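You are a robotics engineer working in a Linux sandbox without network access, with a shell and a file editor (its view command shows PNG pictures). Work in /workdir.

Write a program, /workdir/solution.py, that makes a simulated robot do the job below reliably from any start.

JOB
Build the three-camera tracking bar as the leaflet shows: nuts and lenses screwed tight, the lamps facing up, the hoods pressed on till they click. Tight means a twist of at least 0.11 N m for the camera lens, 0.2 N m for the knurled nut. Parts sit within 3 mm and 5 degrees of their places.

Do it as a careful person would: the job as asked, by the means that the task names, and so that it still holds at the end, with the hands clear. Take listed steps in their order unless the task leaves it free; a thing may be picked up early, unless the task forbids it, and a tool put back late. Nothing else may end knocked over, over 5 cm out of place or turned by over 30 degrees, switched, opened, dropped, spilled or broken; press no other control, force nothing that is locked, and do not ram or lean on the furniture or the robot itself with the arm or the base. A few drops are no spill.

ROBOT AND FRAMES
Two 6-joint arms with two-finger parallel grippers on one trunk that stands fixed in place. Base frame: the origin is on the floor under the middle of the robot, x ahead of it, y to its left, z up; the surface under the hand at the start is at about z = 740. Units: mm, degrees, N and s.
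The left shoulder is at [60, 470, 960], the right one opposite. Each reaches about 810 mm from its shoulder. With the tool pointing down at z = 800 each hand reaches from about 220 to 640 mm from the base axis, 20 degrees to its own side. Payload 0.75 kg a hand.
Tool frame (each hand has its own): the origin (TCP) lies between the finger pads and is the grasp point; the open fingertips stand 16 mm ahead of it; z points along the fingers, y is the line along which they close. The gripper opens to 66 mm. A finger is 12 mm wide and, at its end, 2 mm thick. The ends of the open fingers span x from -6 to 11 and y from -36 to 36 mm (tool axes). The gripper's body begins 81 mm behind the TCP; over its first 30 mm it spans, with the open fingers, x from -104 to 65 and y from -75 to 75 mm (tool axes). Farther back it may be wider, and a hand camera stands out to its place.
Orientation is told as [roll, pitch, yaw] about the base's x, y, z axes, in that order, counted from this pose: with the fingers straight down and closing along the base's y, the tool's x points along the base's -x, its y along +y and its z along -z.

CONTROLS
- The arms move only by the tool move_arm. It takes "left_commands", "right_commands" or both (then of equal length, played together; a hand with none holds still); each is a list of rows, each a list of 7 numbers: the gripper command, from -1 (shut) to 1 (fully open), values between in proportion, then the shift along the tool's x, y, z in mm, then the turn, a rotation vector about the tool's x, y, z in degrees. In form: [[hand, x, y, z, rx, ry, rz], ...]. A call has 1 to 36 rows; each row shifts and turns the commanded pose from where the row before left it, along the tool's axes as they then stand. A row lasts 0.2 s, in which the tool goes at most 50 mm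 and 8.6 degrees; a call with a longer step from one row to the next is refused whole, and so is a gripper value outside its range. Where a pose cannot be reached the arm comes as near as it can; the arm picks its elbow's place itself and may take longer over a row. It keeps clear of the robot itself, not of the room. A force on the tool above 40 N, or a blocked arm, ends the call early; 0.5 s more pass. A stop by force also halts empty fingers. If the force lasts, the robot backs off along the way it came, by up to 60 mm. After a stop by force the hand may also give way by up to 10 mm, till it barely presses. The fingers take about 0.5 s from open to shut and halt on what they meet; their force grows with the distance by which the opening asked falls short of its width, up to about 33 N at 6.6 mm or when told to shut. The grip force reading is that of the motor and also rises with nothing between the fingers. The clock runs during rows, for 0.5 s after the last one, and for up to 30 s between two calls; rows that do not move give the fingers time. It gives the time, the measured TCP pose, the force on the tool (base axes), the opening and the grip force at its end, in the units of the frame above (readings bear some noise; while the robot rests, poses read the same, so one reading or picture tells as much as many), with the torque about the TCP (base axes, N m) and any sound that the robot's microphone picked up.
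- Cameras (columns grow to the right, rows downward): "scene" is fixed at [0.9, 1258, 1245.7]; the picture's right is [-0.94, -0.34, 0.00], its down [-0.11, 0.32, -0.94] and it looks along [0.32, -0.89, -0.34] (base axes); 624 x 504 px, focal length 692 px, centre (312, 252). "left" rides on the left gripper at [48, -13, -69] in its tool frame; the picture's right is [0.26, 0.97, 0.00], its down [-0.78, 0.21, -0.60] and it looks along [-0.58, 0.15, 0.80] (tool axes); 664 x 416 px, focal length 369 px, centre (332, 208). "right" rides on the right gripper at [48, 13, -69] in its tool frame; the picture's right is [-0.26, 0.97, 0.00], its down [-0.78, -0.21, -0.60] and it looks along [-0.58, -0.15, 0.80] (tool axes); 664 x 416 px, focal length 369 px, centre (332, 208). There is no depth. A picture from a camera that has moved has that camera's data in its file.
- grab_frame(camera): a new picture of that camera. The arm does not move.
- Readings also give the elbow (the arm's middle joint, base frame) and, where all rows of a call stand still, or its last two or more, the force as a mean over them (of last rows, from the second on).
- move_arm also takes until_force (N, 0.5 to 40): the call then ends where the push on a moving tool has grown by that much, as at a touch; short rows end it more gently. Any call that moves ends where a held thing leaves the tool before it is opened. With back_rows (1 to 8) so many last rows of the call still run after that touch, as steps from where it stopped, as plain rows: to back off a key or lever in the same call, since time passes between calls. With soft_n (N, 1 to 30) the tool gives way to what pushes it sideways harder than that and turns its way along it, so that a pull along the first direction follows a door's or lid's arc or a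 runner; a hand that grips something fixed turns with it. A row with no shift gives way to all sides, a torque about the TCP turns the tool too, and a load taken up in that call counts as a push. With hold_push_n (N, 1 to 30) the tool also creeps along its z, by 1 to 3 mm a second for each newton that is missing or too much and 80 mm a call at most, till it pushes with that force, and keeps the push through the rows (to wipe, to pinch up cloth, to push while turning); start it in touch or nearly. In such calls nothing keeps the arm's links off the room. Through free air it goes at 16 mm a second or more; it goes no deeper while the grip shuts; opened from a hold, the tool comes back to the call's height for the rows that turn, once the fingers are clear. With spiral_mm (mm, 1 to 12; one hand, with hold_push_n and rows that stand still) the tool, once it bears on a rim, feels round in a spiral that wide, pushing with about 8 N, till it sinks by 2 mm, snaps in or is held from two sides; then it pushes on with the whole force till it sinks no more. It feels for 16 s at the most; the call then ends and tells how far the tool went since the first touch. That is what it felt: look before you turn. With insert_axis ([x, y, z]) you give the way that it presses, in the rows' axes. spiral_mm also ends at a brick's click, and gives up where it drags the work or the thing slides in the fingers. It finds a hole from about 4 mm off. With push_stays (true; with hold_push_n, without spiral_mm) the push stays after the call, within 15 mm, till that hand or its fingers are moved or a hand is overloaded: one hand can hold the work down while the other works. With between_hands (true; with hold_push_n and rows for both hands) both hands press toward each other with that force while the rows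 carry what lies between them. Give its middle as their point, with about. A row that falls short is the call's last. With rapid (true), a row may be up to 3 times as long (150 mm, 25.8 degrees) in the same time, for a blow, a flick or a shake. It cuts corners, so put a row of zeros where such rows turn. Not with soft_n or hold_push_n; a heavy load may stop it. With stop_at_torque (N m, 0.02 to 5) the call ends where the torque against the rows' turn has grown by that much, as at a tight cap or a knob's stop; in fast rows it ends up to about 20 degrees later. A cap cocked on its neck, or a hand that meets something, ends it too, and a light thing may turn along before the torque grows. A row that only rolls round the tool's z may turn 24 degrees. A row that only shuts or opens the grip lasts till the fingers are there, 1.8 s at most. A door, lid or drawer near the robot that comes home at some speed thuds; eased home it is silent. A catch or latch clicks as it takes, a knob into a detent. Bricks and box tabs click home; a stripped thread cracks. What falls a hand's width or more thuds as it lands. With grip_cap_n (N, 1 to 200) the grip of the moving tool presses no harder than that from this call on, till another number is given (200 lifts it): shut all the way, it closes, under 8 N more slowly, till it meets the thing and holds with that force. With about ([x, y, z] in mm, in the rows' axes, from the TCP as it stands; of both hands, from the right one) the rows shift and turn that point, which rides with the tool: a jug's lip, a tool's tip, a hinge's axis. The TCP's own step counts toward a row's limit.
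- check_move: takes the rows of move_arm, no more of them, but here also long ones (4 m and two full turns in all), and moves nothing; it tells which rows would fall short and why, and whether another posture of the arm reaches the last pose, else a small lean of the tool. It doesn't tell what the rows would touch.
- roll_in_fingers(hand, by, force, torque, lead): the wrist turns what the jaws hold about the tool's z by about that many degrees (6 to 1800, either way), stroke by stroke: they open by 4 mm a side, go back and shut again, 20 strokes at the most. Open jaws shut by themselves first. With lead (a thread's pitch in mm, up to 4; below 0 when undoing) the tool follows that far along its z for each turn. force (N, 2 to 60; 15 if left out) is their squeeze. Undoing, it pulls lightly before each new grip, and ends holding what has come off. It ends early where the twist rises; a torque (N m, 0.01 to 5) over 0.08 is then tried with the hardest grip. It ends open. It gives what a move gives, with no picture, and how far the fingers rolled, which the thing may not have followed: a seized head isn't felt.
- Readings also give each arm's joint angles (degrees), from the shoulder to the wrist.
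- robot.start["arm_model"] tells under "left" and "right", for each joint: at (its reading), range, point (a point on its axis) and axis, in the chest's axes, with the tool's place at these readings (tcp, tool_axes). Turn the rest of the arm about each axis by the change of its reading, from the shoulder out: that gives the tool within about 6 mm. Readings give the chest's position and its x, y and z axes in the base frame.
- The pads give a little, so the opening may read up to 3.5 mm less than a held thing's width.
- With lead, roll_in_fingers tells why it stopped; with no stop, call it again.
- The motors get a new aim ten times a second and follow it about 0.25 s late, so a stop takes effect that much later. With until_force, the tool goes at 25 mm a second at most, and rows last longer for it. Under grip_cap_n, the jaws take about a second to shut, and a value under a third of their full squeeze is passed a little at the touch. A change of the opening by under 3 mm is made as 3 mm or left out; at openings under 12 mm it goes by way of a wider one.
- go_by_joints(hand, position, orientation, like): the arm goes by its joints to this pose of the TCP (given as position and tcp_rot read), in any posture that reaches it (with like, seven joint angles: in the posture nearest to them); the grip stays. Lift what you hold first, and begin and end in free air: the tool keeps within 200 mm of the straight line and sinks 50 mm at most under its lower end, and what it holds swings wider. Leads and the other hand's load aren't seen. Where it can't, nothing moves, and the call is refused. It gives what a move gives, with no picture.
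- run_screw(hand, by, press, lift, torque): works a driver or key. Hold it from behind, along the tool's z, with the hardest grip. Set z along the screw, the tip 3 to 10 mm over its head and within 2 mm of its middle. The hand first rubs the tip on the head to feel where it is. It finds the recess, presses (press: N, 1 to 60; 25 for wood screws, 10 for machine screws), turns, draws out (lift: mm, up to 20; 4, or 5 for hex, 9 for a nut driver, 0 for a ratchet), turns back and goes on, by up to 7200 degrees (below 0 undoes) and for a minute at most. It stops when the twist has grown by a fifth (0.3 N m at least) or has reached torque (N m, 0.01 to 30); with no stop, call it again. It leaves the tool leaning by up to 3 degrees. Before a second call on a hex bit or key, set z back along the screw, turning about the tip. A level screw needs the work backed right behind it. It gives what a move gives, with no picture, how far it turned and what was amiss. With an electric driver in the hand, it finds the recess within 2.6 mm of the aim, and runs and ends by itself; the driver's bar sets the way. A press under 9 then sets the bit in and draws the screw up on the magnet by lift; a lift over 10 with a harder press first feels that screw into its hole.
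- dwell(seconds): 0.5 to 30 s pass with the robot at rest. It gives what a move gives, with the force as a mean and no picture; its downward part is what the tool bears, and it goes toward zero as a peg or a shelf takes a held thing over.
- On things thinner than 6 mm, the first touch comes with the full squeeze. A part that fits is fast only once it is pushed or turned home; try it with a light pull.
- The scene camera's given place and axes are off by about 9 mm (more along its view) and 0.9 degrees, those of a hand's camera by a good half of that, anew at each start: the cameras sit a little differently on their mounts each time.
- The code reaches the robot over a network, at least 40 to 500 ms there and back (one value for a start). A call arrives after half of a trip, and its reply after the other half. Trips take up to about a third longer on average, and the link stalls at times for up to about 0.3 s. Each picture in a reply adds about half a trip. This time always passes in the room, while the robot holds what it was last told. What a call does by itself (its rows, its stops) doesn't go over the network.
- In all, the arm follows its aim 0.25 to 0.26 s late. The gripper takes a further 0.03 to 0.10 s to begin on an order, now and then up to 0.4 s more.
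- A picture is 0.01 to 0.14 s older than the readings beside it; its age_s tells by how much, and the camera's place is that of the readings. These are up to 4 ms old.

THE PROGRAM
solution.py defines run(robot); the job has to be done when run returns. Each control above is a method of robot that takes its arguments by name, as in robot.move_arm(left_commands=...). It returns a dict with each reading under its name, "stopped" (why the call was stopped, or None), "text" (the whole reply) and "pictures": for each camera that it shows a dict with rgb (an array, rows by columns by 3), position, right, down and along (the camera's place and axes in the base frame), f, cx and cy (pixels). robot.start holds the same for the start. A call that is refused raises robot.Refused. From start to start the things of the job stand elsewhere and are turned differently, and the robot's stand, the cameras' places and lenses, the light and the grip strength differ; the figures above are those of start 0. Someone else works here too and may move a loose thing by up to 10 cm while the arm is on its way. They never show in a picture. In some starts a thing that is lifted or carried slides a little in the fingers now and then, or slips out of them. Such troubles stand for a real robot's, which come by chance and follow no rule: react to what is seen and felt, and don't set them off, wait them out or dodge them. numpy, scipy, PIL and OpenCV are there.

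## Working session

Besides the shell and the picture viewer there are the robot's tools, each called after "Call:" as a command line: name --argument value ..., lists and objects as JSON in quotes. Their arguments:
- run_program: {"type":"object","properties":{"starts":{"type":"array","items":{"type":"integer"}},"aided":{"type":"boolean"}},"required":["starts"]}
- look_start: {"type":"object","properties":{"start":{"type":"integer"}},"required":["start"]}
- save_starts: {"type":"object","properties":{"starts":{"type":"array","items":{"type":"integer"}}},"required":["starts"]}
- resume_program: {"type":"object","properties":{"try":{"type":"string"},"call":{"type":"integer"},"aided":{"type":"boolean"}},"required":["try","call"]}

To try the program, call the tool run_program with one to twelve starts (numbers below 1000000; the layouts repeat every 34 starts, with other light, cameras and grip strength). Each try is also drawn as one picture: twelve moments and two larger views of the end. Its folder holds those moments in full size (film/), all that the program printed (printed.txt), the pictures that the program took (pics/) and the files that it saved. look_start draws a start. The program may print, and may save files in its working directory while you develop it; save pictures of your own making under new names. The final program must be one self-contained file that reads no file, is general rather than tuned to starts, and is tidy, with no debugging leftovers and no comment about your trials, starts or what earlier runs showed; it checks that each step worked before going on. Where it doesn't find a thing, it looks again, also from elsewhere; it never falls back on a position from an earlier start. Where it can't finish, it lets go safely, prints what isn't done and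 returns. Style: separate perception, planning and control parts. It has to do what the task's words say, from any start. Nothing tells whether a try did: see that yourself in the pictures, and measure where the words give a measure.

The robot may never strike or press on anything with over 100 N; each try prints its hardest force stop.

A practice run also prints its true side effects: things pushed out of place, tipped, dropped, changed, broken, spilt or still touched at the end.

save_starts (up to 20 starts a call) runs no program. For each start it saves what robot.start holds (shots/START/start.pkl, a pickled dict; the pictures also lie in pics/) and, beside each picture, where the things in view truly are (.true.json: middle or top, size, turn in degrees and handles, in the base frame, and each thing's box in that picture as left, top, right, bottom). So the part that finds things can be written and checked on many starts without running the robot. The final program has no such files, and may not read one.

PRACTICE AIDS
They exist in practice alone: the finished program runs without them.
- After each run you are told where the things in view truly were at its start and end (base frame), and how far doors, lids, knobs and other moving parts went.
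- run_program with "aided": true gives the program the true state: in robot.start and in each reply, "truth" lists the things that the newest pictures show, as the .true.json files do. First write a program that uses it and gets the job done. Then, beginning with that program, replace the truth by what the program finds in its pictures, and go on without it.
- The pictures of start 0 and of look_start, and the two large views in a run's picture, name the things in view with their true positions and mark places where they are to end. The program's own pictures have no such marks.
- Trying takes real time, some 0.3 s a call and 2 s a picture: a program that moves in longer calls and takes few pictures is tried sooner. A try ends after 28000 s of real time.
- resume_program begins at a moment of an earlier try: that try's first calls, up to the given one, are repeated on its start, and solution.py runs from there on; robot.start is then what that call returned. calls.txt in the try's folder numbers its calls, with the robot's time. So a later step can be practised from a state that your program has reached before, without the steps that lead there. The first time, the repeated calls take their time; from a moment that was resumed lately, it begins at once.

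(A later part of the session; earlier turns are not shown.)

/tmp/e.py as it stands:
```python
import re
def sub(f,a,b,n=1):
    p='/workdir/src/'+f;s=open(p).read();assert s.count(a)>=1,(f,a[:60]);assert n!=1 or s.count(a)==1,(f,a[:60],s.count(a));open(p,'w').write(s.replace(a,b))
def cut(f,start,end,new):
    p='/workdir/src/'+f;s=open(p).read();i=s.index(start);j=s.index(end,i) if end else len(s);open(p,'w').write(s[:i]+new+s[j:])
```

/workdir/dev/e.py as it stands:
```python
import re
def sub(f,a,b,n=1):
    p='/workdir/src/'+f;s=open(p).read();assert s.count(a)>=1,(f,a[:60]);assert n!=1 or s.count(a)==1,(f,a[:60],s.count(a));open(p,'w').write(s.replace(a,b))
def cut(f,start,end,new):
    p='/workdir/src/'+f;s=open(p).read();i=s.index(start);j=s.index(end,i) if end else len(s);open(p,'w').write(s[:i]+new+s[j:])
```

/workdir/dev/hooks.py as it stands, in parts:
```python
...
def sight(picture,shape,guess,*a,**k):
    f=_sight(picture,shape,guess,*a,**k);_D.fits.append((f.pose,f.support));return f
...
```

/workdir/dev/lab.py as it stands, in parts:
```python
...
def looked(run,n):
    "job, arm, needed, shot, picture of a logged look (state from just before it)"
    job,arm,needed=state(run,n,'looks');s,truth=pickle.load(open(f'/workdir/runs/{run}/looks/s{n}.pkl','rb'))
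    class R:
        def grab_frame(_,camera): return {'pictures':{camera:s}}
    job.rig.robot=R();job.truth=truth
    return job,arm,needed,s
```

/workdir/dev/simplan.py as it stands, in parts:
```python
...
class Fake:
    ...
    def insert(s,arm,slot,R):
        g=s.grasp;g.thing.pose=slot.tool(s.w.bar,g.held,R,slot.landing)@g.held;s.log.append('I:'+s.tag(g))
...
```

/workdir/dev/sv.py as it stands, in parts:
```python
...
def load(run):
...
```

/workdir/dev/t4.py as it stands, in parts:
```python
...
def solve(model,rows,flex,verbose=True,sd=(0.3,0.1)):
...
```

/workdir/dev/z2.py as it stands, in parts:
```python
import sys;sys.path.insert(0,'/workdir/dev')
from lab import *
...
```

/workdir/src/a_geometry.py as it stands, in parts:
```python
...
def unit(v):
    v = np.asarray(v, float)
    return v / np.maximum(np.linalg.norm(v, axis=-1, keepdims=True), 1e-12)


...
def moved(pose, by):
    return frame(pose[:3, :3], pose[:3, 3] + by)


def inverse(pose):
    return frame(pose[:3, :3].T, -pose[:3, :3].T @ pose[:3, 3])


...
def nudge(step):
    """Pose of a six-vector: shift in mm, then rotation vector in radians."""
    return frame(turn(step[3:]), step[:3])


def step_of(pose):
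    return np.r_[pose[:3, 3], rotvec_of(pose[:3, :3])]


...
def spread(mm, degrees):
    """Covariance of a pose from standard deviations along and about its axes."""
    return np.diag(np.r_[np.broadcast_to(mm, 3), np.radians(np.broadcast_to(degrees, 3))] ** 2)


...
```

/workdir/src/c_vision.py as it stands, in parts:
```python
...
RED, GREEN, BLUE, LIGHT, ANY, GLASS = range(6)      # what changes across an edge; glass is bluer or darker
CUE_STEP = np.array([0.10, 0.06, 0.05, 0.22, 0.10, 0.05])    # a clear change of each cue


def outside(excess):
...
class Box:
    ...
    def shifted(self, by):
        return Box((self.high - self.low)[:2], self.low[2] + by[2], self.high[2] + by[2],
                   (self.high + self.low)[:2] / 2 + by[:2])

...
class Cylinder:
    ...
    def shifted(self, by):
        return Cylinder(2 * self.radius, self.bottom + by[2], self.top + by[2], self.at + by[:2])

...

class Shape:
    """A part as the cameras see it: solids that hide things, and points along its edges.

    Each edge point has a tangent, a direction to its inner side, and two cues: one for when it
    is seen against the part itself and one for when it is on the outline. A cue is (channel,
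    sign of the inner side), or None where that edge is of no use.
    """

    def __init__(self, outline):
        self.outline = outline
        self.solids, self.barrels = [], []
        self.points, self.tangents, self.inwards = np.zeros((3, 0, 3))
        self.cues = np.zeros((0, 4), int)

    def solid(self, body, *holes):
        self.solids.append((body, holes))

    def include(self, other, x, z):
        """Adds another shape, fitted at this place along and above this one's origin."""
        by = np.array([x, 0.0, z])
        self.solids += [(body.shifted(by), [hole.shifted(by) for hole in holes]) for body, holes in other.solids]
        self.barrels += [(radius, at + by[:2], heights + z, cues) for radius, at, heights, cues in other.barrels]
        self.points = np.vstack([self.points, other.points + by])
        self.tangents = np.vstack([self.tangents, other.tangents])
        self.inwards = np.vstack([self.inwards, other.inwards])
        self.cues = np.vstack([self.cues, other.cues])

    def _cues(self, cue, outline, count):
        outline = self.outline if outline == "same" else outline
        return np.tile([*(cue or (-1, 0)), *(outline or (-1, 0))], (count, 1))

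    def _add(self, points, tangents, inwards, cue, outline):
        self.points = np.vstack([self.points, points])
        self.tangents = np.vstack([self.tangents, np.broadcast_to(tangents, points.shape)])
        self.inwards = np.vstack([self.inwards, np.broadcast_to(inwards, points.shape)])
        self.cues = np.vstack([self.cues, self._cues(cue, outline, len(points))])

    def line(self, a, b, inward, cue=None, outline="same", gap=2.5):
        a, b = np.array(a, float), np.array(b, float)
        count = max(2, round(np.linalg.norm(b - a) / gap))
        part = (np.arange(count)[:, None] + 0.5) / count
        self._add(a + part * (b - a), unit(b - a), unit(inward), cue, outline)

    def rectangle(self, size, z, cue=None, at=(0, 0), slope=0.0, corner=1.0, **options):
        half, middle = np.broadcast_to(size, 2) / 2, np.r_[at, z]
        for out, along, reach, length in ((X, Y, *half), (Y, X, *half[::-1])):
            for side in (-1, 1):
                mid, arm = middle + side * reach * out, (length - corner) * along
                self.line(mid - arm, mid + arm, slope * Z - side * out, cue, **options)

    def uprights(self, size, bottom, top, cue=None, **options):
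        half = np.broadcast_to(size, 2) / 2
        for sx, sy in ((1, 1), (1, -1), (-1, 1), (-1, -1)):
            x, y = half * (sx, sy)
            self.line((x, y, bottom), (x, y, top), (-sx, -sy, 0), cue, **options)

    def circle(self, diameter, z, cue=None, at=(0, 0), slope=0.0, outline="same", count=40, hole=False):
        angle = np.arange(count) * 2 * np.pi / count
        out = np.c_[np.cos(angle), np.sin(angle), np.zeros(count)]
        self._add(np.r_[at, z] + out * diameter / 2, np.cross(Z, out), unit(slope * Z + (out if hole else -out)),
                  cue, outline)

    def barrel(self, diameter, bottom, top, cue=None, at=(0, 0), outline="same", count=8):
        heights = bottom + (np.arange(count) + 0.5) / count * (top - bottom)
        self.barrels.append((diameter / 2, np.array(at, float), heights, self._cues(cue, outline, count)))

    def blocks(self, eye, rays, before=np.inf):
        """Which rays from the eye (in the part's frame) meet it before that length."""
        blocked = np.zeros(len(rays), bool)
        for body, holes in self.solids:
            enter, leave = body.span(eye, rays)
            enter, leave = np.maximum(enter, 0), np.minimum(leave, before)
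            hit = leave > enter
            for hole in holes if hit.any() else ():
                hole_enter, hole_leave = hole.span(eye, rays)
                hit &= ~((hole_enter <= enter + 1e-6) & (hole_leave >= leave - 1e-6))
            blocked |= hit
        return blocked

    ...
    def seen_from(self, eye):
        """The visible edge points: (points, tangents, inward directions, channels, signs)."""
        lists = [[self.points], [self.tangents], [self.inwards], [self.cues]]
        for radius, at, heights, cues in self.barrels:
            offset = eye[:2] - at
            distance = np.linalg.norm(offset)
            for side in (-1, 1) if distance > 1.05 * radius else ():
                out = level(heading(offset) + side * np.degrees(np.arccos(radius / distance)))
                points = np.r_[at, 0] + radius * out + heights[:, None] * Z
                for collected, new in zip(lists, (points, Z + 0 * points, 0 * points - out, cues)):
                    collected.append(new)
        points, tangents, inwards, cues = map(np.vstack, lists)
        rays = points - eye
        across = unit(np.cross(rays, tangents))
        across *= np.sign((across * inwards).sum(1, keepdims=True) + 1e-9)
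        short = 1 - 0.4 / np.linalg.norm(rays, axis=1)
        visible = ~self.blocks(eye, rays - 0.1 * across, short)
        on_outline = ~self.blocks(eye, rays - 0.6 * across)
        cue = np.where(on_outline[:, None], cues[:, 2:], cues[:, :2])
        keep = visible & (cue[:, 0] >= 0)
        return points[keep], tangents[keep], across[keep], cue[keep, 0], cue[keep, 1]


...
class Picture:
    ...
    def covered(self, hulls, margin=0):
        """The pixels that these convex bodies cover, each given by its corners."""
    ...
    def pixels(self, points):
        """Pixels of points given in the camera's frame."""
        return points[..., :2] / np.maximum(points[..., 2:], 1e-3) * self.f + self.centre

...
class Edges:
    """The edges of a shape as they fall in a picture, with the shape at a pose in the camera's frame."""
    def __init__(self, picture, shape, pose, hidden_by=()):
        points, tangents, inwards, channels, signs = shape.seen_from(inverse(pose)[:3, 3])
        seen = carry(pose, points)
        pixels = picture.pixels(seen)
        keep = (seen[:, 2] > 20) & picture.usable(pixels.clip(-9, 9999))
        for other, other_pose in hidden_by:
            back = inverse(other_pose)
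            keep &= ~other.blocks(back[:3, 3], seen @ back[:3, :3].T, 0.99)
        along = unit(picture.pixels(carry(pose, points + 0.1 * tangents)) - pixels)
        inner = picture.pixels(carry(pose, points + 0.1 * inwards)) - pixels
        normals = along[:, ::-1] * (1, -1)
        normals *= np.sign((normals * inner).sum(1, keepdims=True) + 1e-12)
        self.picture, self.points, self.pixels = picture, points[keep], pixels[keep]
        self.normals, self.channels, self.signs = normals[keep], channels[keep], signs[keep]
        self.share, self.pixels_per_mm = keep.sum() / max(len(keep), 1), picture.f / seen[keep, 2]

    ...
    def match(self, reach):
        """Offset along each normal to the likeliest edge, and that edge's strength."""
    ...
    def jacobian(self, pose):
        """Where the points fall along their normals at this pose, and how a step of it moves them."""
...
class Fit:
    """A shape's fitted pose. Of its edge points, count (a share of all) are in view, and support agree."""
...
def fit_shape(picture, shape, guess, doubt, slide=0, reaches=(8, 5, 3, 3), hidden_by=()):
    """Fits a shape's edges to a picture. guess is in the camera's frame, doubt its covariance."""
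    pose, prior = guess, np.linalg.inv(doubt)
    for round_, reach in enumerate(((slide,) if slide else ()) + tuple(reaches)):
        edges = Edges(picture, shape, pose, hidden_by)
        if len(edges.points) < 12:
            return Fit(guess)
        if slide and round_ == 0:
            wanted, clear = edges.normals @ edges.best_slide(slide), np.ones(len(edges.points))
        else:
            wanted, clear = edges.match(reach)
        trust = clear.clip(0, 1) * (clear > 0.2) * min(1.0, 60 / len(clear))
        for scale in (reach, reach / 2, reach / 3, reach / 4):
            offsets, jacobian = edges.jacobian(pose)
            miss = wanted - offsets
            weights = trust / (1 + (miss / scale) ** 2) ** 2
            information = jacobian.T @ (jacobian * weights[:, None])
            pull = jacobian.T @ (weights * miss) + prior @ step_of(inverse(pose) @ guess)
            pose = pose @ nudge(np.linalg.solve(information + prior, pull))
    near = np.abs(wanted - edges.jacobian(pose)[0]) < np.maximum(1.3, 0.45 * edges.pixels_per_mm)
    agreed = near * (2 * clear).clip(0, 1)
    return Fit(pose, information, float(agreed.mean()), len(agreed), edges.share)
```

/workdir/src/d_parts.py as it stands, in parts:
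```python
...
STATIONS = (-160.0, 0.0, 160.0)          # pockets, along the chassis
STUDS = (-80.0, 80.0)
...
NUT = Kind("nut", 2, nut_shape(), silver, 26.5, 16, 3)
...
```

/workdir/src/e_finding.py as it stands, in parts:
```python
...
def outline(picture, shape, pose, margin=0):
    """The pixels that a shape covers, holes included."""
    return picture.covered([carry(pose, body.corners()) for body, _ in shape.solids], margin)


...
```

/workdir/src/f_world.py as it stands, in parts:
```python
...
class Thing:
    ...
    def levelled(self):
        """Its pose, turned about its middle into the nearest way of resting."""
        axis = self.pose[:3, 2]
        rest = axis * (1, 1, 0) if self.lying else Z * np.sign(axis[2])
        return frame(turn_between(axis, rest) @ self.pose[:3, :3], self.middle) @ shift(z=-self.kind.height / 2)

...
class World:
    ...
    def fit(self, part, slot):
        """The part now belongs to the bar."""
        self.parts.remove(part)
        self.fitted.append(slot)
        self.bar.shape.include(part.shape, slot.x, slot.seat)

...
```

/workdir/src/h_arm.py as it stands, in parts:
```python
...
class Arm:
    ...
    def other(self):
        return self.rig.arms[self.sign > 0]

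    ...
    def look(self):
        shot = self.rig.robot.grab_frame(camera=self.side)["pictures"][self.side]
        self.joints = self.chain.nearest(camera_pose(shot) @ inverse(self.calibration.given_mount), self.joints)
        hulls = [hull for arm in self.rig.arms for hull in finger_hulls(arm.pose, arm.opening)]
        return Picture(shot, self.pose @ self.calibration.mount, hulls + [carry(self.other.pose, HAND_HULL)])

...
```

View /workdir/view/m.png

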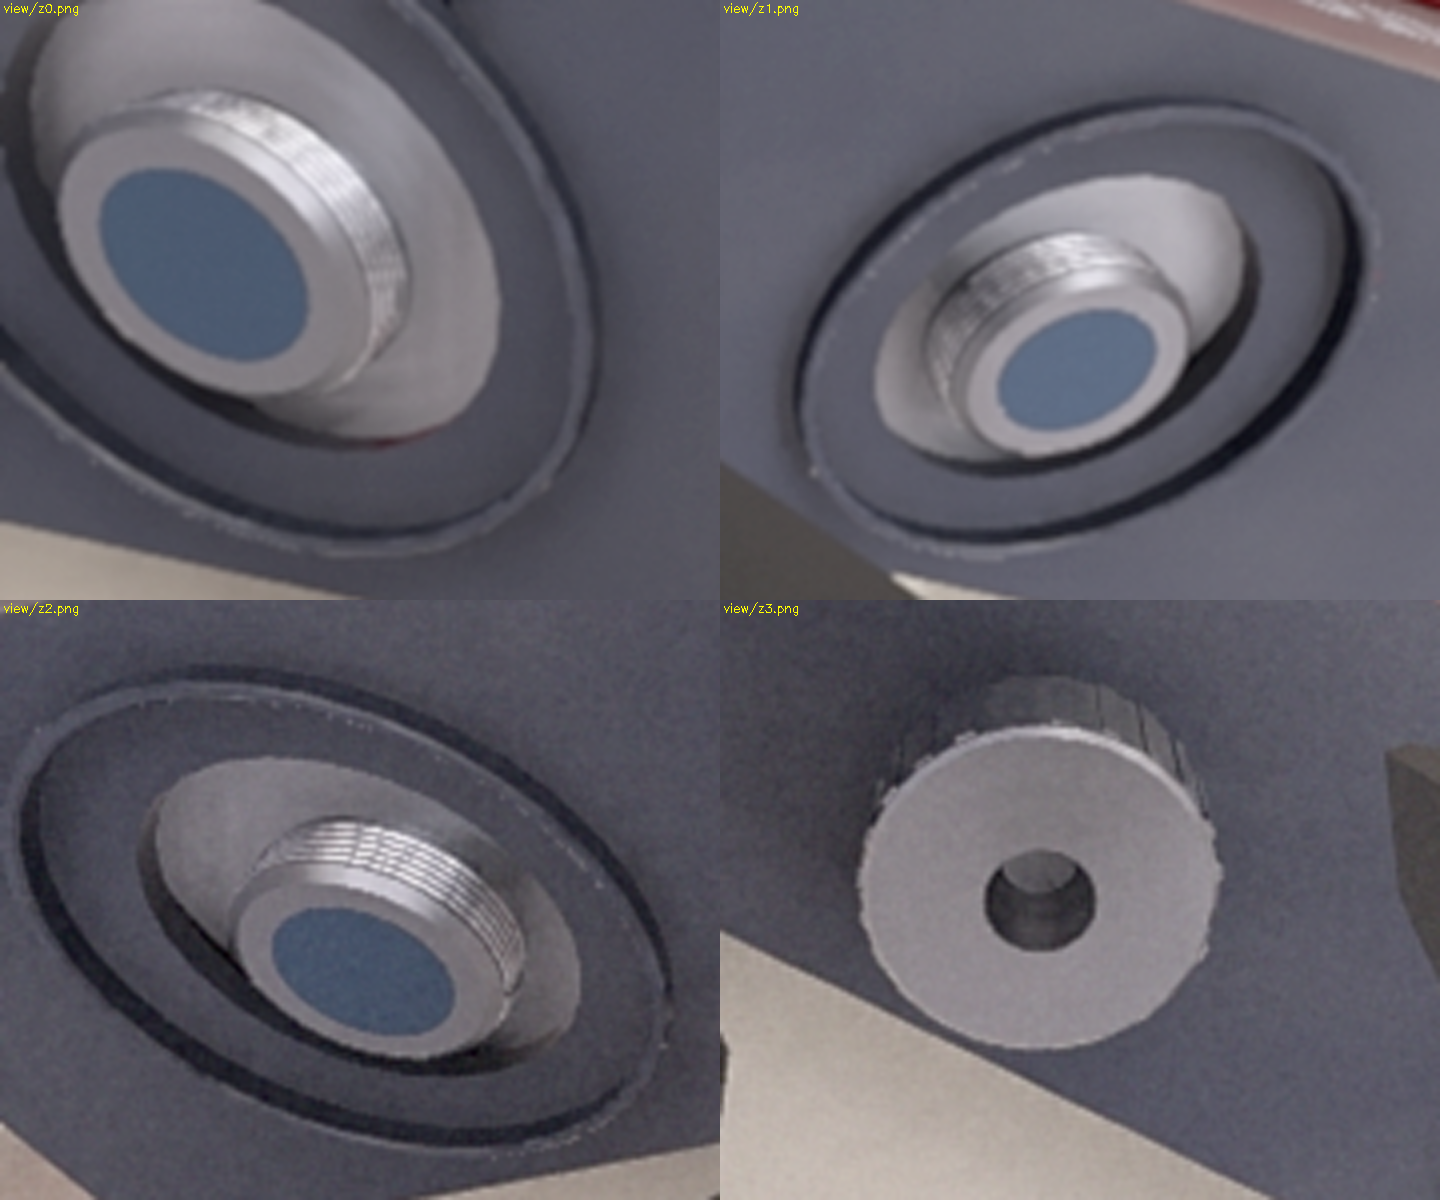

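```bash
cd /workdir && cat > /tmp/e1.py <<'E'
import sys;sys.path.insert(0,'/workdir/dev')
from e import *
f='c_vision.py'
cut(f,'class Shape:','    def blocks(self','''class Shape:
    """A part as the cameras see it: solids that hide things, and points along its edges.

    Each edge point has a tangent, a direction to its inner side, and two cues: one for when it
    is seen against the part itself and one for when it is on the outline. A cue is (channel, sign of
    the inner side), with FAINT added if the edge may not show at all, or None where it is of no use.
    A point with a facing counts only from that side.
    """

    def __init__(self, outline):
        self.outline = outline
        self.solids, self.barrels = [], []
        self.points, self.tangents, self.inwards, self.facings = np.zeros((4, 0, 3))
        self.cues = np.zeros((0, 2, 3), int)

    def solid(self, body, *holes):
        self.solids.append((body, holes))

    def include(self, other, by):
        """Adds another shape, shifted from this one's origin."""
        self.solids += [(body.shifted(by), [hole.shifted(by) for hole in holes]) for body, holes in other.solids]
        self.barrels += [(radius, at + by[:2], heights + by[2], cues) for radius, at, heights, cues in other.barrels]
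        self._add(other.points + by, other.tangents, other.inwards, other.cues, other.facings)

    def _cues(self, cue, outline, count):
        cues = cue, self.outline if outline == "same" else outline
        return np.tile([(*(cue or (-1, 0)), 0)[:3] for cue in cues], (count, 1, 1))

    def _add(self, points, tangents, inwards, cues, facings=0.0):
        self.points = np.vstack([self.points, points])
        self.tangents = np.vstack([self.tangents, np.broadcast_to(tangents, points.shape)])
        self.inwards = np.vstack([self.inwards, np.broadcast_to(inwards, points.shape)])
        self.facings = np.vstack([self.facings, np.broadcast_to(facings, points.shape)])
        self.cues = np.vstack([self.cues, cues])

    def line(self, a, b, inward, cue=None, outline="same", gap=2.5):
        a, b = np.array(a, float), np.array(b, float)
        count = max(2, round(np.linalg.norm(b - a) / gap))
        part = (np.arange(count)[:, None] + 0.5) / count
        self._add(a + part * (b - a), unit(b - a), unit(inward), self._cues(cue, outline, count))

    def rectangle(self, size, z, cue=None, at=(0, 0), slope=0.0, corner=1.0, **options):
        half, middle = np.broadcast_to(size, 2) / 2, np.r_[at, z]
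        for out, along, reach, length in ((X, Y, *half), (Y, X, *half[::-1])):
            for side in (-1, 1):
                mid, arm = middle + side * reach * out, (length - corner) * along
                self.line(mid - arm, mid + arm, slope * Z - side * out, cue, **options)

    def uprights(self, size, bottom, top, cue=None, **options):
        half = np.broadcast_to(size, 2) / 2
        for sx, sy in ((1, 1), (1, -1), (-1, 1), (-1, -1)):
            x, y = half * (sx, sy)
            self.line((x, y, bottom), (x, y, top), (-sx, -sy, 0), cue, **options)

    def circle(self, diameter, z, cue=None, at=(0, 0), slope=0.0, outline="same", count=40, hole=False, half=0):
        """With half, only its NEAR or its FAR half counts."""
        angle = np.arange(count) * 2 * np.pi / count
        out = np.c_[np.cos(angle), np.sin(angle), np.zeros(count)]
        self._add(np.r_[at, z] + out * diameter / 2, np.cross(Z, out), unit(slope * Z + (out if hole else -out)),
                  self._cues(cue, outline, count), half * out)

    def barrel(self, diameter, bottom, top, cue=None, at=(0, 0), outline="same", count=8):
        heights = bottom + (np.arange(count) + 0.5) / count * (top - bottom)
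        self.barrels.append((diameter / 2, np.array(at, float), heights, self._cues(cue, outline, count)))

''')
sub(f,'''        """The visible edge points: (points, tangents, inward directions, channels, signs)."""
        lists = [[self.points], [self.tangents], [self.inwards], [self.cues]]
''','''        """The visible edge points: (points, tangents, inward directions, cues)."""
        faced = ((eye - self.points) * self.facings).sum(1) >= 0
        lists = [[values[faced]] for values in (self.points, self.tangents, self.inwards, self.cues)]
''')
sub(f,'''        cue = np.where(on_outline[:, None], cues[:, 2:], cues[:, :2])
        keep = visible & (cue[:, 0] >= 0)
        return points[keep], tangents[keep], across[keep], cue[keep, 0], cue[keep, 1]''','''        cues = np.where(on_outline[:, None], cues[:, 1], cues[:, 0])
        keep = visible & (cues[:, 0] >= 0)
        return points[keep], tangents[keep], across[keep], cues[keep]''')
sub(f,'points, tangents, inwards, channels, signs = shape.seen_from','points, tangents, inwards, cues = shape.seen_from')
sub(f,'self.normals, self.channels, self.signs = normals[keep], channels[keep], signs[keep]','self.normals, (self.channels, self.signs, self.faint) = normals[keep], cues[keep].T')
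sub(f,'''    # a clear change of each cue
''','''    # a clear change of each cue
FAINT, NEAR, FAR = 1, 1, -1
''')
sub(f,'''    agreed = near * (2 * clear).clip(0, 1)
    return Fit(pose, information, float(agreed.mean()), len(agreed), edges.share)''','''    shown = (2 * clear).clip(0, 1)
    count = np.where(edges.faint, shown, 1).sum()
    return Fit(pose, information, float(near @ shown / max(count, 12)), count, edges.share)''')
sub('f_world.py','self.bar.shape.include(part.shape, slot.x, slot.seat)','self.bar.shape.include(part.shape, np.array([slot.x, 0, slot.seat]))')
E
python /tmp/e1.py && cat > dev/z3.py <<'E'
import sys;sys.path.insert(0,'/workdir/dev')
from lab import *
from scipy.spatial import cKDTree
import c_vision
G=dict(W=57.8,L=410,top=32.9,hole=31.2,under=30.6,co=46.5,ci=44.4,ct=35.7,gl=12.7,gz=37,bo=19.8,bz=35.8,bt=18,stud=8,cw=68.6,rim=15.3,low=3.3,dx=0,dy=0,dw=0)
def cover(g):
    s=Shape((GLASS,1));t=g['top']
    s.solid(Box((g['L'],g['W']),0,t),*[Cylinder(g['hole'],-1,99,(x,0)) for x in STATIONS])
    s.rectangle((g['L'],g['W']),t,(ANY,1,FAINT),slope=-1,gap=4)
    s.rectangle((g['L'],g['W']),0,slope=1,gap=4);s.uprights((g['L'],g['W']),0,t)
    for x in STATIONS:
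        s.solid(Cylinder(g['co'],t,g['ct'],(x,0)),Cylinder(g['ci'],0,99,(x,0)))
        s.circle(g['hole'],t,(LIGHT,1,FAINT),(x,0),outline=(LIGHT,1,FAINT),half=NEAR)
        s.circle(g['hole'],g['under'],(LIGHT,1,FAINT),(x,0),outline=(LIGHT,1,FAINT),half=FAR,hole=False)
        s.circle(g['co'],t,(LIGHT,-1,FAINT),(x,0),half=NEAR)
        s.circle(g['ci'],g['ct'],(LIGHT,-1,FAINT),(x,0),outline=None,half=FAR)
    return s
def cam(g):
    s=Shape((ANY,1));s.solid(Box(33.6,0,28.2));s.solid(Cylinder(g['bo'],0,g['bz']))
    s.circle(g['gl'],g['gz'],(GLASS,1));s.circle(g['bt'],g['gz'],(LIGHT,1,FAINT),half=FAR);return s
def make(g,run):
    s=Shape((RED,1));s.solid(Box((420.6,g['cw']),g['low'],11));s.solid(Box((420.6,g['cw']),g['low'],g['rim']),Box((411,58.8),-1,99))
    s.rectangle((420.6,g['cw']),g['rim'],slope=-1,gap=4);s.rectangle((420.6,g['cw']),g['low'],slope=1,gap=4)
    for x in STUDS: s.solid(Cylinder(g['stud'],11,59,(x,0)));s.barrel(g['stud'],46,58,(LIGHT,1,FAINT),(x,0),outline=None)
    for x in STATIONS: s.include(cam(g),np.array([x,0,11.]))
    c=cover(g);c.points[:,1]+=g.get('dw'+run,0)*c.points[:,0]/160
    s.include(c,np.array([g.get('dx'+run,0),g.get('dy'+run,0),11.]));return s
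if __name__=='__main__':
    views=[]
    for run,n in pickle.load(open('dev/covered.pkl','rb')):
        job,arm,needed,s=looked(run,n);bar=job.world.bar
        if bar.pose is None: continue
        pic=arm.look();hid=[(t.shape,(arm.pose@arm.held if t is arm.load else t.pose)) for t in job.world.parts if t.kind is NUT]
        guess=bar.levelled();guess[2,3]=740;sh=make(G,'')
        fits=[sight(pic,sh,moved(guess,dz*Z),spread((4,4,2),(.4,.4,1.5)),slide=sl,hidden_by=hid,reaches=(12,8,5,3,3)) for sl in (0,12) for dz in (0,)]
        f=max(fits,key=lambda f:f.support*f.count**.5);back=inverse(pic.pose)
        T=[t for t in job.truth if 'chassis' in t['name']]
        print(run,n,[(round(x.support,2),int(x.count)) for x in fits],f.pose[:3,3],T and T[0]['centre'])
        if f.support>.6: views.append([run[-2:],pic,back@f.pose,back@guess,[(a,back@b) for a,b in hid]])
    views=views[::2]
    runs=sorted({v[0] for v in views});g=dict(G);keys=[k for k in G if k not in('dx','dy','dw','L','gz','bo','bz','ci')]+[k+r for r in runs for k in('dx','dy','dw')]
    for k in keys: g.setdefault(k,0.)
    g0=dict(g)
    for reach in (4,3,3,2):
        H=np.eye(len(keys))/1.**2;b=-H@np.array([g[k]-g0[k] for k in keys]);sup=[]
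        S={r:(make(g,r),[make({**g,k:g[k]+.03},r) for k in keys]) for r in runs}
        for v in views:
            r,pic,pose,guess,hid=v;sh,sh2=S[r];A_=np.kron(np.eye(2),(pic.pose@guess)[:3,:3].T);doubt=A_@spread((5,5,1.5),(.4,.4,5))@A_.T
            for it in range(2):
                A=np.linalg.inv(doubt);a=A@step_of(inverse(pose)@guess)
                e=Edges(pic,sh,pose,hid);off,cl=e.match(reach);_,J=e.jacobian(pose);wt=cl.clip(0,1)*(cl>.15)/(1+(off/(reach/2))**2)**2
                A=A+J.T@(J*wt[:,None]);a=a+J.T@(wt*off)
                if not it: pose=v[2]=pose@nudge(np.linalg.solve(A,a))
            D=[]
            for s2 in sh2:
                e2=Edges(pic,s2,pose,hid);d,i=cKDTree(np.c_[e2.points,e2.normals]).query(np.c_[e.points,e.normals]);D.append(np.where(d<0.2,((e2.pixels[i]-e.pixels)*e.normals).sum(1)/.03,0))
            D=np.array(D).T;B=J.T@(D*wt[:,None]);H+=D.T@(D*wt[:,None])-B.T@np.linalg.solve(A,B);b+=D.T@(wt*off)-B.T@np.linalg.solve(A,a);sup.append(np.mean((abs(off)<1)&(cl>.15)))
        for k,x in zip(keys,np.linalg.solve(H,b)): g[k]+=x
    sd=np.sqrt(np.diag(np.linalg.inv(H)));print(np.round(sup,2),'z',np.round([(v[1].pose@v[2])[2,3]-740 for v in views],1));print(', '.join(f'{k}={g[k]:.2f}({s:.2f})' for k,s in zip(keys,sd)))
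    pickle.dump(g,open('dev/G2.pkl','wb'))
E
time python dev/z3.py 2>&1 | tail -80
```

```text
030_start0 162 [(0.68, 322), (0.67, 322)] [423.  109.  739.7] [423.0, 108.0, 770.0]
030_start0 166 [(0.68, 320), (0.68, 320)] [422.9 109.1 739.7] [423.0, 108.0, 770.0]
030_start0 187 [(0.68, 334), (0.68, 334)] [422.9 108.9 739.7] [423.0, 108.0, 770.0]
030_start0 191 [(0.67, 315), (0.67, 314)] [423.  109.2 739.9] [423.0, 108.0, 770.0]
030_start0 211 [(0.66, 304), (0.68, 313)] [422.9 109.1 739.6] [423.0, 108.0, 770.0]
030_start2 240 [(0.75, 261), (0.75, 261)] [432.8 -45.8 739. ] [433.0, -48.0, 770.0]
030_start2 244 [(0.74, 248), (0.74, 248)] [433.4 -45.8 739. ] [433.0, -48.0, 770.0]
030_start2 252 [(0.75, 219), (0.75, 219)] [433.2 -46.7 739.4] [433.0, -48.0, 770.0]
030_start2 256 [(0.78, 306), (0.78, 306)] [432.4 -46.3 739.5] [433.0, -48.0, 770.0]
030_start2 258 [(0.8, 150), (0.81, 150)] [432.4 -46.2 739. ] [433.0, -48.0, 770.0]
030_start2 266 [(0.84, 118), (0.84, 118)] [432.1 -46.9 738.9] [432.0, -49.0, 770.0]
030_start2 272 [(0.83, 120), (0.83, 120)] [431.6 -47.  739. ] [432.0, -49.0, 770.0]
030_start2 282 [(0.9, 88), (0.9, 88)] [432.5 -47.5 738.4] [431.0, -49.0, 770.0]
030_start2 286 [(0.87, 107), (0.87, 107)] [431.5 -47.2 738.8] [431.0, -49.0, 770.0]
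030_start2 293 [(0.73, 256), (0.73, 256)] [431.7 -47.  738.6] [431.0, -49.0, 770.0]
030_start2 313 [(0.76, 278), (0.76, 278)] [431.  -46.3 739.6] [431.0, -49.0, 770.0]
030_start2 317 [(0.72, 258), (0.72, 258)] [431.2 -46.3 740. ] [431.0, -49.0, 770.0]
030_start2 325 [(0.71, 223), (0.71, 223)] [431.2 -47.2 739.6] [431.0, -49.0, 770.0]
030_start2 329 [(0.71, 328), (0.71, 328)] [430.7 -46.7 739.2] [431.0, -49.0, 770.0]
030_start2 335 [(0.83, 123), (0.83, 123)] [430.1 -47.6 738.9] [430.0, -49.0, 770.0]
030_start2 341 [(0.84, 115), (0.84, 115)] [430.3 -47.7 738.8] [430.0, -49.0, 770.0]
030_start2 351 [(0.91, 92), (0.91, 92)] [430.7 -47.5 738.4] [430.0, -50.0, 770.0]
030_start2 354 [(0.84, 120), (0.84, 120)] [429.8 -47.9 738.8] [430.0, -50.0, 770.0]
030_start2 357 [(0.85, 118), (0.85, 118)] [430.1 -48.  738.8] [430.0, -50.0, 770.0]
030_start2 361 [(0.83, 114), (0.83, 114)] [429.9 -48.2 738.9] [430.0, -50.0, 770.0]
030_start2 365 [(0.83, 113), (0.83, 113)] [429.9 -48.1 739. ] [430.0, -50.0, 770.0]
030_start2 374 [(0.93, 90), (0.92, 90)] [430.6 -47.5 738.4] [430.0, -50.0, 770.0]
030_start2 377 [(0.54, 95), (0.82, 113)] [427.2 -49.2 738.7] [427.0, -51.0, 770.0]
030_start2 383 [(0.83, 93), (0.86, 116)] [427.1 -49.3 738.8] [427.0, -51.0, 770.0]
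030_start2 402 [(0.94, 81), (0.94, 81)] [428.2 -44.8 738.2] [427.0, -51.0, 770.0]
030_start2 405 [(0.91, 90), (0.84, 107)] [427.2 -49.2 738.5] [427.0, -51.0, 770.0]
030_start2 408 [(0.73, 124), (0.87, 134)] [427.1 -49.3 738.8] [427.0, -51.0, 770.0]
030_start2 413 [(0.88, 140), (0.88, 140)] [426.8 -49.4 738.9] [427.0, -51.0, 770.0]
030_start2 424 [(0.97, 102), (0.97, 102)] [427.5 -49.7 738.3] [426.0, -52.0, 770.0]
030_start2 428 [(0.88, 121), (0.89, 121)] [426.8 -49.6 738.3] [426.0, -52.0, 770.0]
030_start2 434 [(0.81, 246), (0.8, 246)] [423.6 -49.8 738.3] [423.0, -52.0, 770.0]
030_start7 217 [(0.72, 265), (0.72, 265)] [428.5 -27.9 740.8] [429.0, -26.0, 770.0]
030_start7 238 [(0.68, 314), (0.68, 314)] [428.7 -27.8 739.8] [429.0, -26.0, 770.0]
030_start7 258 [(0.66, 310), (0.65, 310)] [428.9 -27.8 740. ] [429.0, -26.0, 770.0]
030_start14 335 [(0.83, 133), (0.83, 133)] [434.5  38.3 739.1] [435.0, 33.0, 770.0]
030_start14 341 [(0.85, 136), (0.85, 136)] [434.4  37.9 739.5] [435.0, 33.0, 770.0]
030_start14 344 [(0.86, 132), (0.86, 132)] [434.7  38.1 739.3] [435.0, 33.0, 770.0]
030_start14 348 [(0.82, 133), (0.82, 133)] [434.6  38.1 739.2] [435.0, 33.0, 770.0]
030_start14 367 [(0.9, 96), (0.9, 96)] [435.8  38.1 738.1] [435.0, 33.0, 770.0]
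030_start14 370 [(0.85, 129), (0.85, 129)] [433.6  38.3 738.9] [434.0, 33.0, 770.0]
030_start14 376 [(0.82, 133), (0.82, 133)] [433.8  38.2 739.3] [434.0, 33.0, 770.0]
030_start14 382 [(0.79, 126), (0.79, 126)] [433.7  38.3 738.7] [434.0, 33.0, 770.0]
030_start14 440 [(0.94, 92), (0.94, 92)] [434.6  38.  738.5] [435.0, 33.0, 770.0]
030_start14 443 [(0.93, 110), (0.93, 110)] [434.   37.4 739.2] [435.0, 33.0, 770.0]
030_start14 447 [(0.93, 106), (0.93, 106)] [434.2  37.3 738.8] [435.0, 33.0, 770.0]
030_start14 454 [(0.95, 93), (0.95, 93)] [434.7  38.2 738.5] [435.0, 33.0, 770.0]
030_start14 457 [(0.93, 121), (0.93, 121)] [433.1  37.7 738.8] [434.0, 33.0, 770.0]
030_start14 463 [(0.94, 124), (0.94, 124)] [433.3  37.9 739. ] [434.0, 33.0, 770.0]
030_start14 469 [(0.87, 114), (0.87, 114)] [433.6  37.9 738.9] [434.0, 33.0, 770.0]
030_start14 475 [(0.92, 112), (0.91, 112)] [433.3  38.  739. ] [434.0, 33.0, 770.0]
030_start14 511 [(0.96, 92), (0.96, 92)] [434.1  38.2 738.6] [434.0, 33.0, 770.0]
030_start14 531 [(0.84, 134), (0.84, 134)] [433.   38.3 739.1] [434.0, 33.0, 770.0]
030_start14 534 [(0.88, 131), (0.88, 131)] [433.4  38.6 738.7] [434.0, 33.0, 770.0]
030_start14 540 [(0.87, 136), (0.87, 136)] [433.4  38.6 738.9] [434.0, 33.0, 770.0]
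030_start14 543 [(0.86, 135), (0.86, 135)] [433.2  38.6 739.2] [434.0, 33.0, 770.0]
030_start14 559 [(0.95, 106), (0.95, 106)] [434.3  38.6 738. ] [434.0, 33.0, 770.0]
030_start14 563 [(0.87, 128), (0.87, 128)] [432.8  38.5 738.8] [434.0, 33.0, 770.0]
030_start14 573 [(0.68, 380), (0.68, 380)] [432.5  37.5 740.5] [434.0, 33.0, 770.0]
030_start14 578 [(0.68, 370), (0.68, 370)] [432.9  37.4 740.5] [434.0, 33.0, 770.0]
030_start14 586 [(0.67, 343), (0.67, 343)] [433.5  37.7 740.3] [434.0, 34.0, 770.0]
030_start14 590 [(0.7, 403), (0.7, 403)] [432.6  37.4 739.9] [434.0, 34.0, 770.0]
030_start14 596 [(0.69, 374), (0.69, 374)] [431.6  36.3 740.5] [433.0, 32.0, 770.0]
030_start14 599 [(0.68, 367), (0.68, 367)] [431.6  36.4 740.4] [433.0, 32.0, 770.0]
030_start14 620 [(0.74, 342), (0.74, 342)] [432.5  36.  740.3] [433.0, 32.0, 770.0]
030_start14 625 [(0.72, 338), (0.72, 338)] [432.6  36.1 740.5] [433.0, 32.0, 770.0]
030_start14 633 [(0.75, 320), (0.75, 320)] [432.7  36.2 740.2] [433.0, 32.0, 770.0]
030_start14 637 [(0.74, 393), (0.75, 393)] [432.3  36.2 739.7] [433.0, 32.0, 770.0]
030_start14 639 [(0.84, 188), (0.77, 184)] [432.4  35.9 739.3] [433.0, 32.0, 770.0]
[0.8 0.8 0.8 0.9 0.9 1.  0.9 0.9 0.7 0.9 1.  1.  1.  0.9 1.  1.  0.9 0.9 0.9 1.  0.8 1.  0.8 1.  0.8 0.9 0.8 0.8 0.8 1.  0.9 1.  1.  1.  1.  0.9 0.8] z [ 0.1  0.1  0.  -0.8 -0.8 -0.7 -0.7 -0.8 -0.2 -0.8 -1.1 -0.9 -1.  -0.6 -0.9 -1.1 -1.  -1.   0.6  0.3  0.7 -0.7  0.4 -1.1  0.1 -0.1  0.6  0.2  0.6 -0.8 -0.8  0.9  0.8  1.   0.7  0.7  0.1]
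W=57.89(0.03), top=32.68(0.04), hole=31.81(0.04), under=29.77(0.06), co=46.22(0.05), ct=35.30(0.04), gl=12.97(0.02), bt=17.71(0.04), stud=8.03(0.04), cw=68.06(0.14), rim=16.22(0.16), low=3.57(0.27), dx14=0.74(0.03), dy14=0.52(0.05), dw14=-0.12(0.06), dxt0=0.53(0.06), dyt0=0.80(0.05), dwt0=0.67(0.13), dxt2=-0.72(0.04), dyt2=0.75(0.04), dwt2=-0.24(0.04), dxt7=-0.83(0.05), dyt7=0.58(0.08), dwt7=0.18(0.10)
real	0m34.458s
user	0m35.444s
sys	0m0.838s
```

```bash
cd /workdir && for s in 0 2 7 14 24; do echo "## $s"; grep -h "sink\|wiggle" runs/030_start$s/out.txt | cut -c1-200 | head -14; done; grep -h "settle" runs/030_start*/out.txt | awk '{print $2}' | sort | uniq -c
```

```text
## 0
      sink True [-159.6   -0.6   29.9] [-164.2    0.1   30.9] [-162.7   -0.9   28.5] [-162.8   -0.9   27.1] [-159.3    2.3   19.9] [-161.1    0.7   18.5] [-162.     0.6   17.1] [-161.8    0.8   14.3] 
      sink True [-161.8    0.8   14.3] [-162.5    0.8   12.3] [-162.2    0.8   11.8] F [-8.1  8.6  4.3]
      sink True [160.2   0.4  25.4] [159.9   2.4  21.5] [159.8   1.8  18.2] [159.7   0.8  15. ] F [0.  0.4 1.8]
      sink True [159.7   0.8  15. ] [159.7   1.   11.4] F [0.5 0.6 2.3]
      sink False [ 0.3 -0.4 28. ] [-0.4 -0.7 26.8] [ 1.6  1.6 24.6] F [-3.5  3.2  1.2]
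      wiggle 1.5 -> [ 1.1  3.1 21.7] F [0.  0.3 0.2]
      sink False [ 1.1  3.1 21.7] [ 1.9  1.9 19.7] [ 0.9  0.5 18.7] F [-1.6  1.2  3.5]
      wiggle 2.5 -> [ 0.4  1.3 16.5] F [ 4.1 -3.7  0. ]
      sink True [ 0.4  1.3 16.5] F [ 4.1 -3.7  0. ]
      sink False [ 0.4  1.3 16.5] [ 0.5  0.8 15.3] [ 0.1  0.9 13.3] F [-0.2  0.6  1.8]
      wiggle 1.5 -> [ 0.5  1.  11.8] F [-0.7  0.1  1.3]
      sink True [ 0.5  1.  11.8] F [-0.7  0.1  1.3]
      sink True [-0.1  0.1 37. ] [ 0.1  1.2 33.8] [ 0.1  1.5 29.9] [-0.3 -0.6 27.9] [ 0.3 -0.3 24.4] F [-1.5  0.8 -1.3]
      sink True [ 0.3 -0.3 24.4] [ 0.9  0.6 14.5] [ 0.8  0.5 12. ] F [-4.2  2.4  2. ]
## 2
      sink True [-159.5   -0.6   24.3] [-160.7    1.4   18.3] [-160.4    0.8   12.8] F [-1.3  1.   2.6]
      sink True [-160.4    0.8   12.8] [-160.4    0.1   11.2] F [-5.8 -4.9  7.2]
      sink True [ 0.4 -1.3 26.8] [-0.6 -0.2 23.7] [ 0.4 -1.  21.2] [-0.1  0.8 16.5] F [-2.5 -3.2  1.7]
      sink True [-0.1  0.8 16.5] [ 0.4  0.1 11. ] F [ 0.8 -0.1  4.7]
      sink True [159.6   0.4  27.1] [158.9  -0.6  25.2] [158.2  -1.2  22.1] [159.9   0.4  18.1] [159.4  -0.2  15.7] F [-4.4  4.3  1.7]
      sink True [159.4  -0.2  15.7] [159.5  -0.2  11.8] F [-4.8  5.2  3.8]
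      sink True [ 0.8 -0.8 35.3] [-1.7  1.2 29.8] [-1.4  1.2 27.4] [-0.9 -0.  25.1] F [-3.9 -3.2  0.1]
      sink True [-0.9 -0.  25.1] [-1.1  0.1 16.4] [-0.8 -0.  11.6] F [-2.8 -3.9 -0.5]
      sink True [-79.8  -0.6  66.9] [-82.5   3.3  62. ] [-82.2   2.4  60.6] [-80.2   1.2  58. ] [-80.2   1.1  55.7] F [ 0.6 -0.3  3.9]
      sink True [-80.2   1.1  55.7] [-79.7   1.   52.3] [-79.8   0.9  52.3] F [-1.3 -1.1  7.5]
      sink True [80.3  0.3 68.1] [80.5 -0.7 68.9] [79.7  0.1 66.8] [77.2  1.2 61.5] [78.8  0.3 58.3] [78.9  0.6 55.7] F [-5.7 -8.6  3.1]
      sink True [78.9  0.6 55.7] [79.3  0.6 53. ] [79.3  0.5 53. ] [79.4  0.4 52.9] F [-3.5 -4.3  7.8]
      sink True [-80.5   0.3  65. ] [-81.6   0.6  61.6] [-81.3   0.3  59.7] [-80.6   0.5  57.7] [-80.7   0.7  55.4] F [2.2 1.  3.2]
      sink True [-80.7   0.7  55.4] [-80.2   0.8  52.2] [-80.2   0.6  52.1] F [ 2.3  3.7 10.7]
## 7
      sink False [-160.6    0.4   25.6] [-159.1   -1.6   25.9] [-159.9    0.3   22.7] [-161.4    0.7   19.5] [-160.2   -0.2   18. ] F [-2.5 -1.   4.7]
      wiggle 1.5 -> [-160.1    0.7   16.2] F [0.6 0.9 1.3]
      sink True [-160.1    0.7   16.2] F [0.6 0.9 1.3]
      sink True [-160.1    0.7   16.2] [-160.3   -0.    12.3] [-159.9   -0.1   11.2] F [-2.3 -0.7  5. ]
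      sink True [ 0.6  0.9 26. ] [-1.1 -0.4 25.8] [ 1.4  0.4 19.5] [-0.2 -1.1 17.5] [ 0.2 -0.9 13.6] F [-6.  10.5  2.3]
      sink True [ 0.2 -0.9 13.6] [ 0.1 -1.1 11.2] F [ 3.1 -2.4  4.9]
      sink True [160.1  -0.3  26. ] [157.7  -1.1  25.8] [159.2  -0.3  23.3] [159.6   0.1  21.2] [159.7  -0.1  18.1] [160.1   0.   15.5] F [ 0.8 -0.7  2.3]
      sink True [160.1   0.   15.5] [160.   -0.   12.3] [159.8   0.3  11.3] F [-1.7  2.2  6.1]
      sink True [-0.3 -0.6 35.7] [-0.7  0.7 31.6] [-0.9  0.6 27.8] [-0.7 -0.1 25.9] F [ 0.6 -0.1  1.2]
      sink True [-0.7 -0.1 25.9] [-0.9 -0.1 16.7] [-0.7  0.3 10.4] F [-0.6  0.   0.1]
## 14
      sink False [159.6  -0.2  25.4] [159.5  -0.7  21.4] [159.5  -0.6  18.3] [159.4  -0.6  18.1] [159.4  -0.6  18. ] F [-2.1 -0.3 10.2]
      wiggle 1.5 -> [160.1   0.5  12.4] F [ 3.4 -1.9  1.2]
      sink True [160.1   0.5  12.4] F [ 3.4 -1.9  1.2]
      sink True [160.1   0.5  12.4] [159.9  -0.2  11.1] F [-5.8  3.7  5. ]
      sink True [ 1.4 -0.7 26.4] [-2.9  1.8 19.1] [-1.3  1.1 14.1] F [ -8.6 -11.1   3.5]
      sink True [-1.3  1.1 14.1] [-0.3  0.8 11.2] F [0.9 0.8 5.2]
      sink True [-158.6   -0.5   26.9] [-159.4   -0.6   25.5] [-161.8    1.6   20.5] [-160.3    0.3   17.9] [-159.9    0.8   14.5] F [-6.5 -6.8  2.1]
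      sink True [-159.9    0.8   14.5] [-159.9    0.8   10.8] F [-6.6 -6.4  2.4]
      sink True [-0.3  0.4 37. ] [-0.6 -0.8 34.7] [-0.9 -1.  31.5] [-0.6 -0.5 29. ] [-0.2 -0.4 26.3] F [ 1.5 -1.3 -0.3]
      sink True [-0.2 -0.4 26.3] [ 1.   0.3 16.6] [ 0.8  0.4 11.1] F [-2.1  2.3  2.4]
      sink True [-80.1   1.2  68.8] [-80.1  -2.5  67.8] [-79.    0.6  63.6] [-79.5   0.2  62. ] [-79.9  -0.3  59.8] [-79.9  -0.7  57.2] [-79.9  -0.6  56.6] F [-6.6 10.5  0.7]
      sink True [-79.9  -0.6  56.6] [-79.8  -1.   52.4] [-79.7  -1.   52.4] [-79.7  -1.   52.4] [-79.8  -1.1  52.4] [-79.7  -1.   52.4] [-79.7  -1.   52.4] [-79.7  -1.   52.5] [-79.8  -0.9  52.5] [-79
      sink True [-79.4   1.1  67.1] [-80.2  -3.6  67.9] [-78.4  -0.8  62.2] [-79.1  -0.8  58.1] [-80.   -1.2  56.5] F [-3.5  5.5  1.9]
      sink False [-80.   -1.2  56.5] [-79.5  -1.7  53.5] [-79.6  -1.7  53.5] [-79.6  -1.7  53.5] [-79.6  -1.6  53.6] [-79.6  -1.7  53.6] F [-10.1  13.8   9.2]
## 24
     83 0
     60 1
     47 2
     34 3
     16 4
     21 5
```

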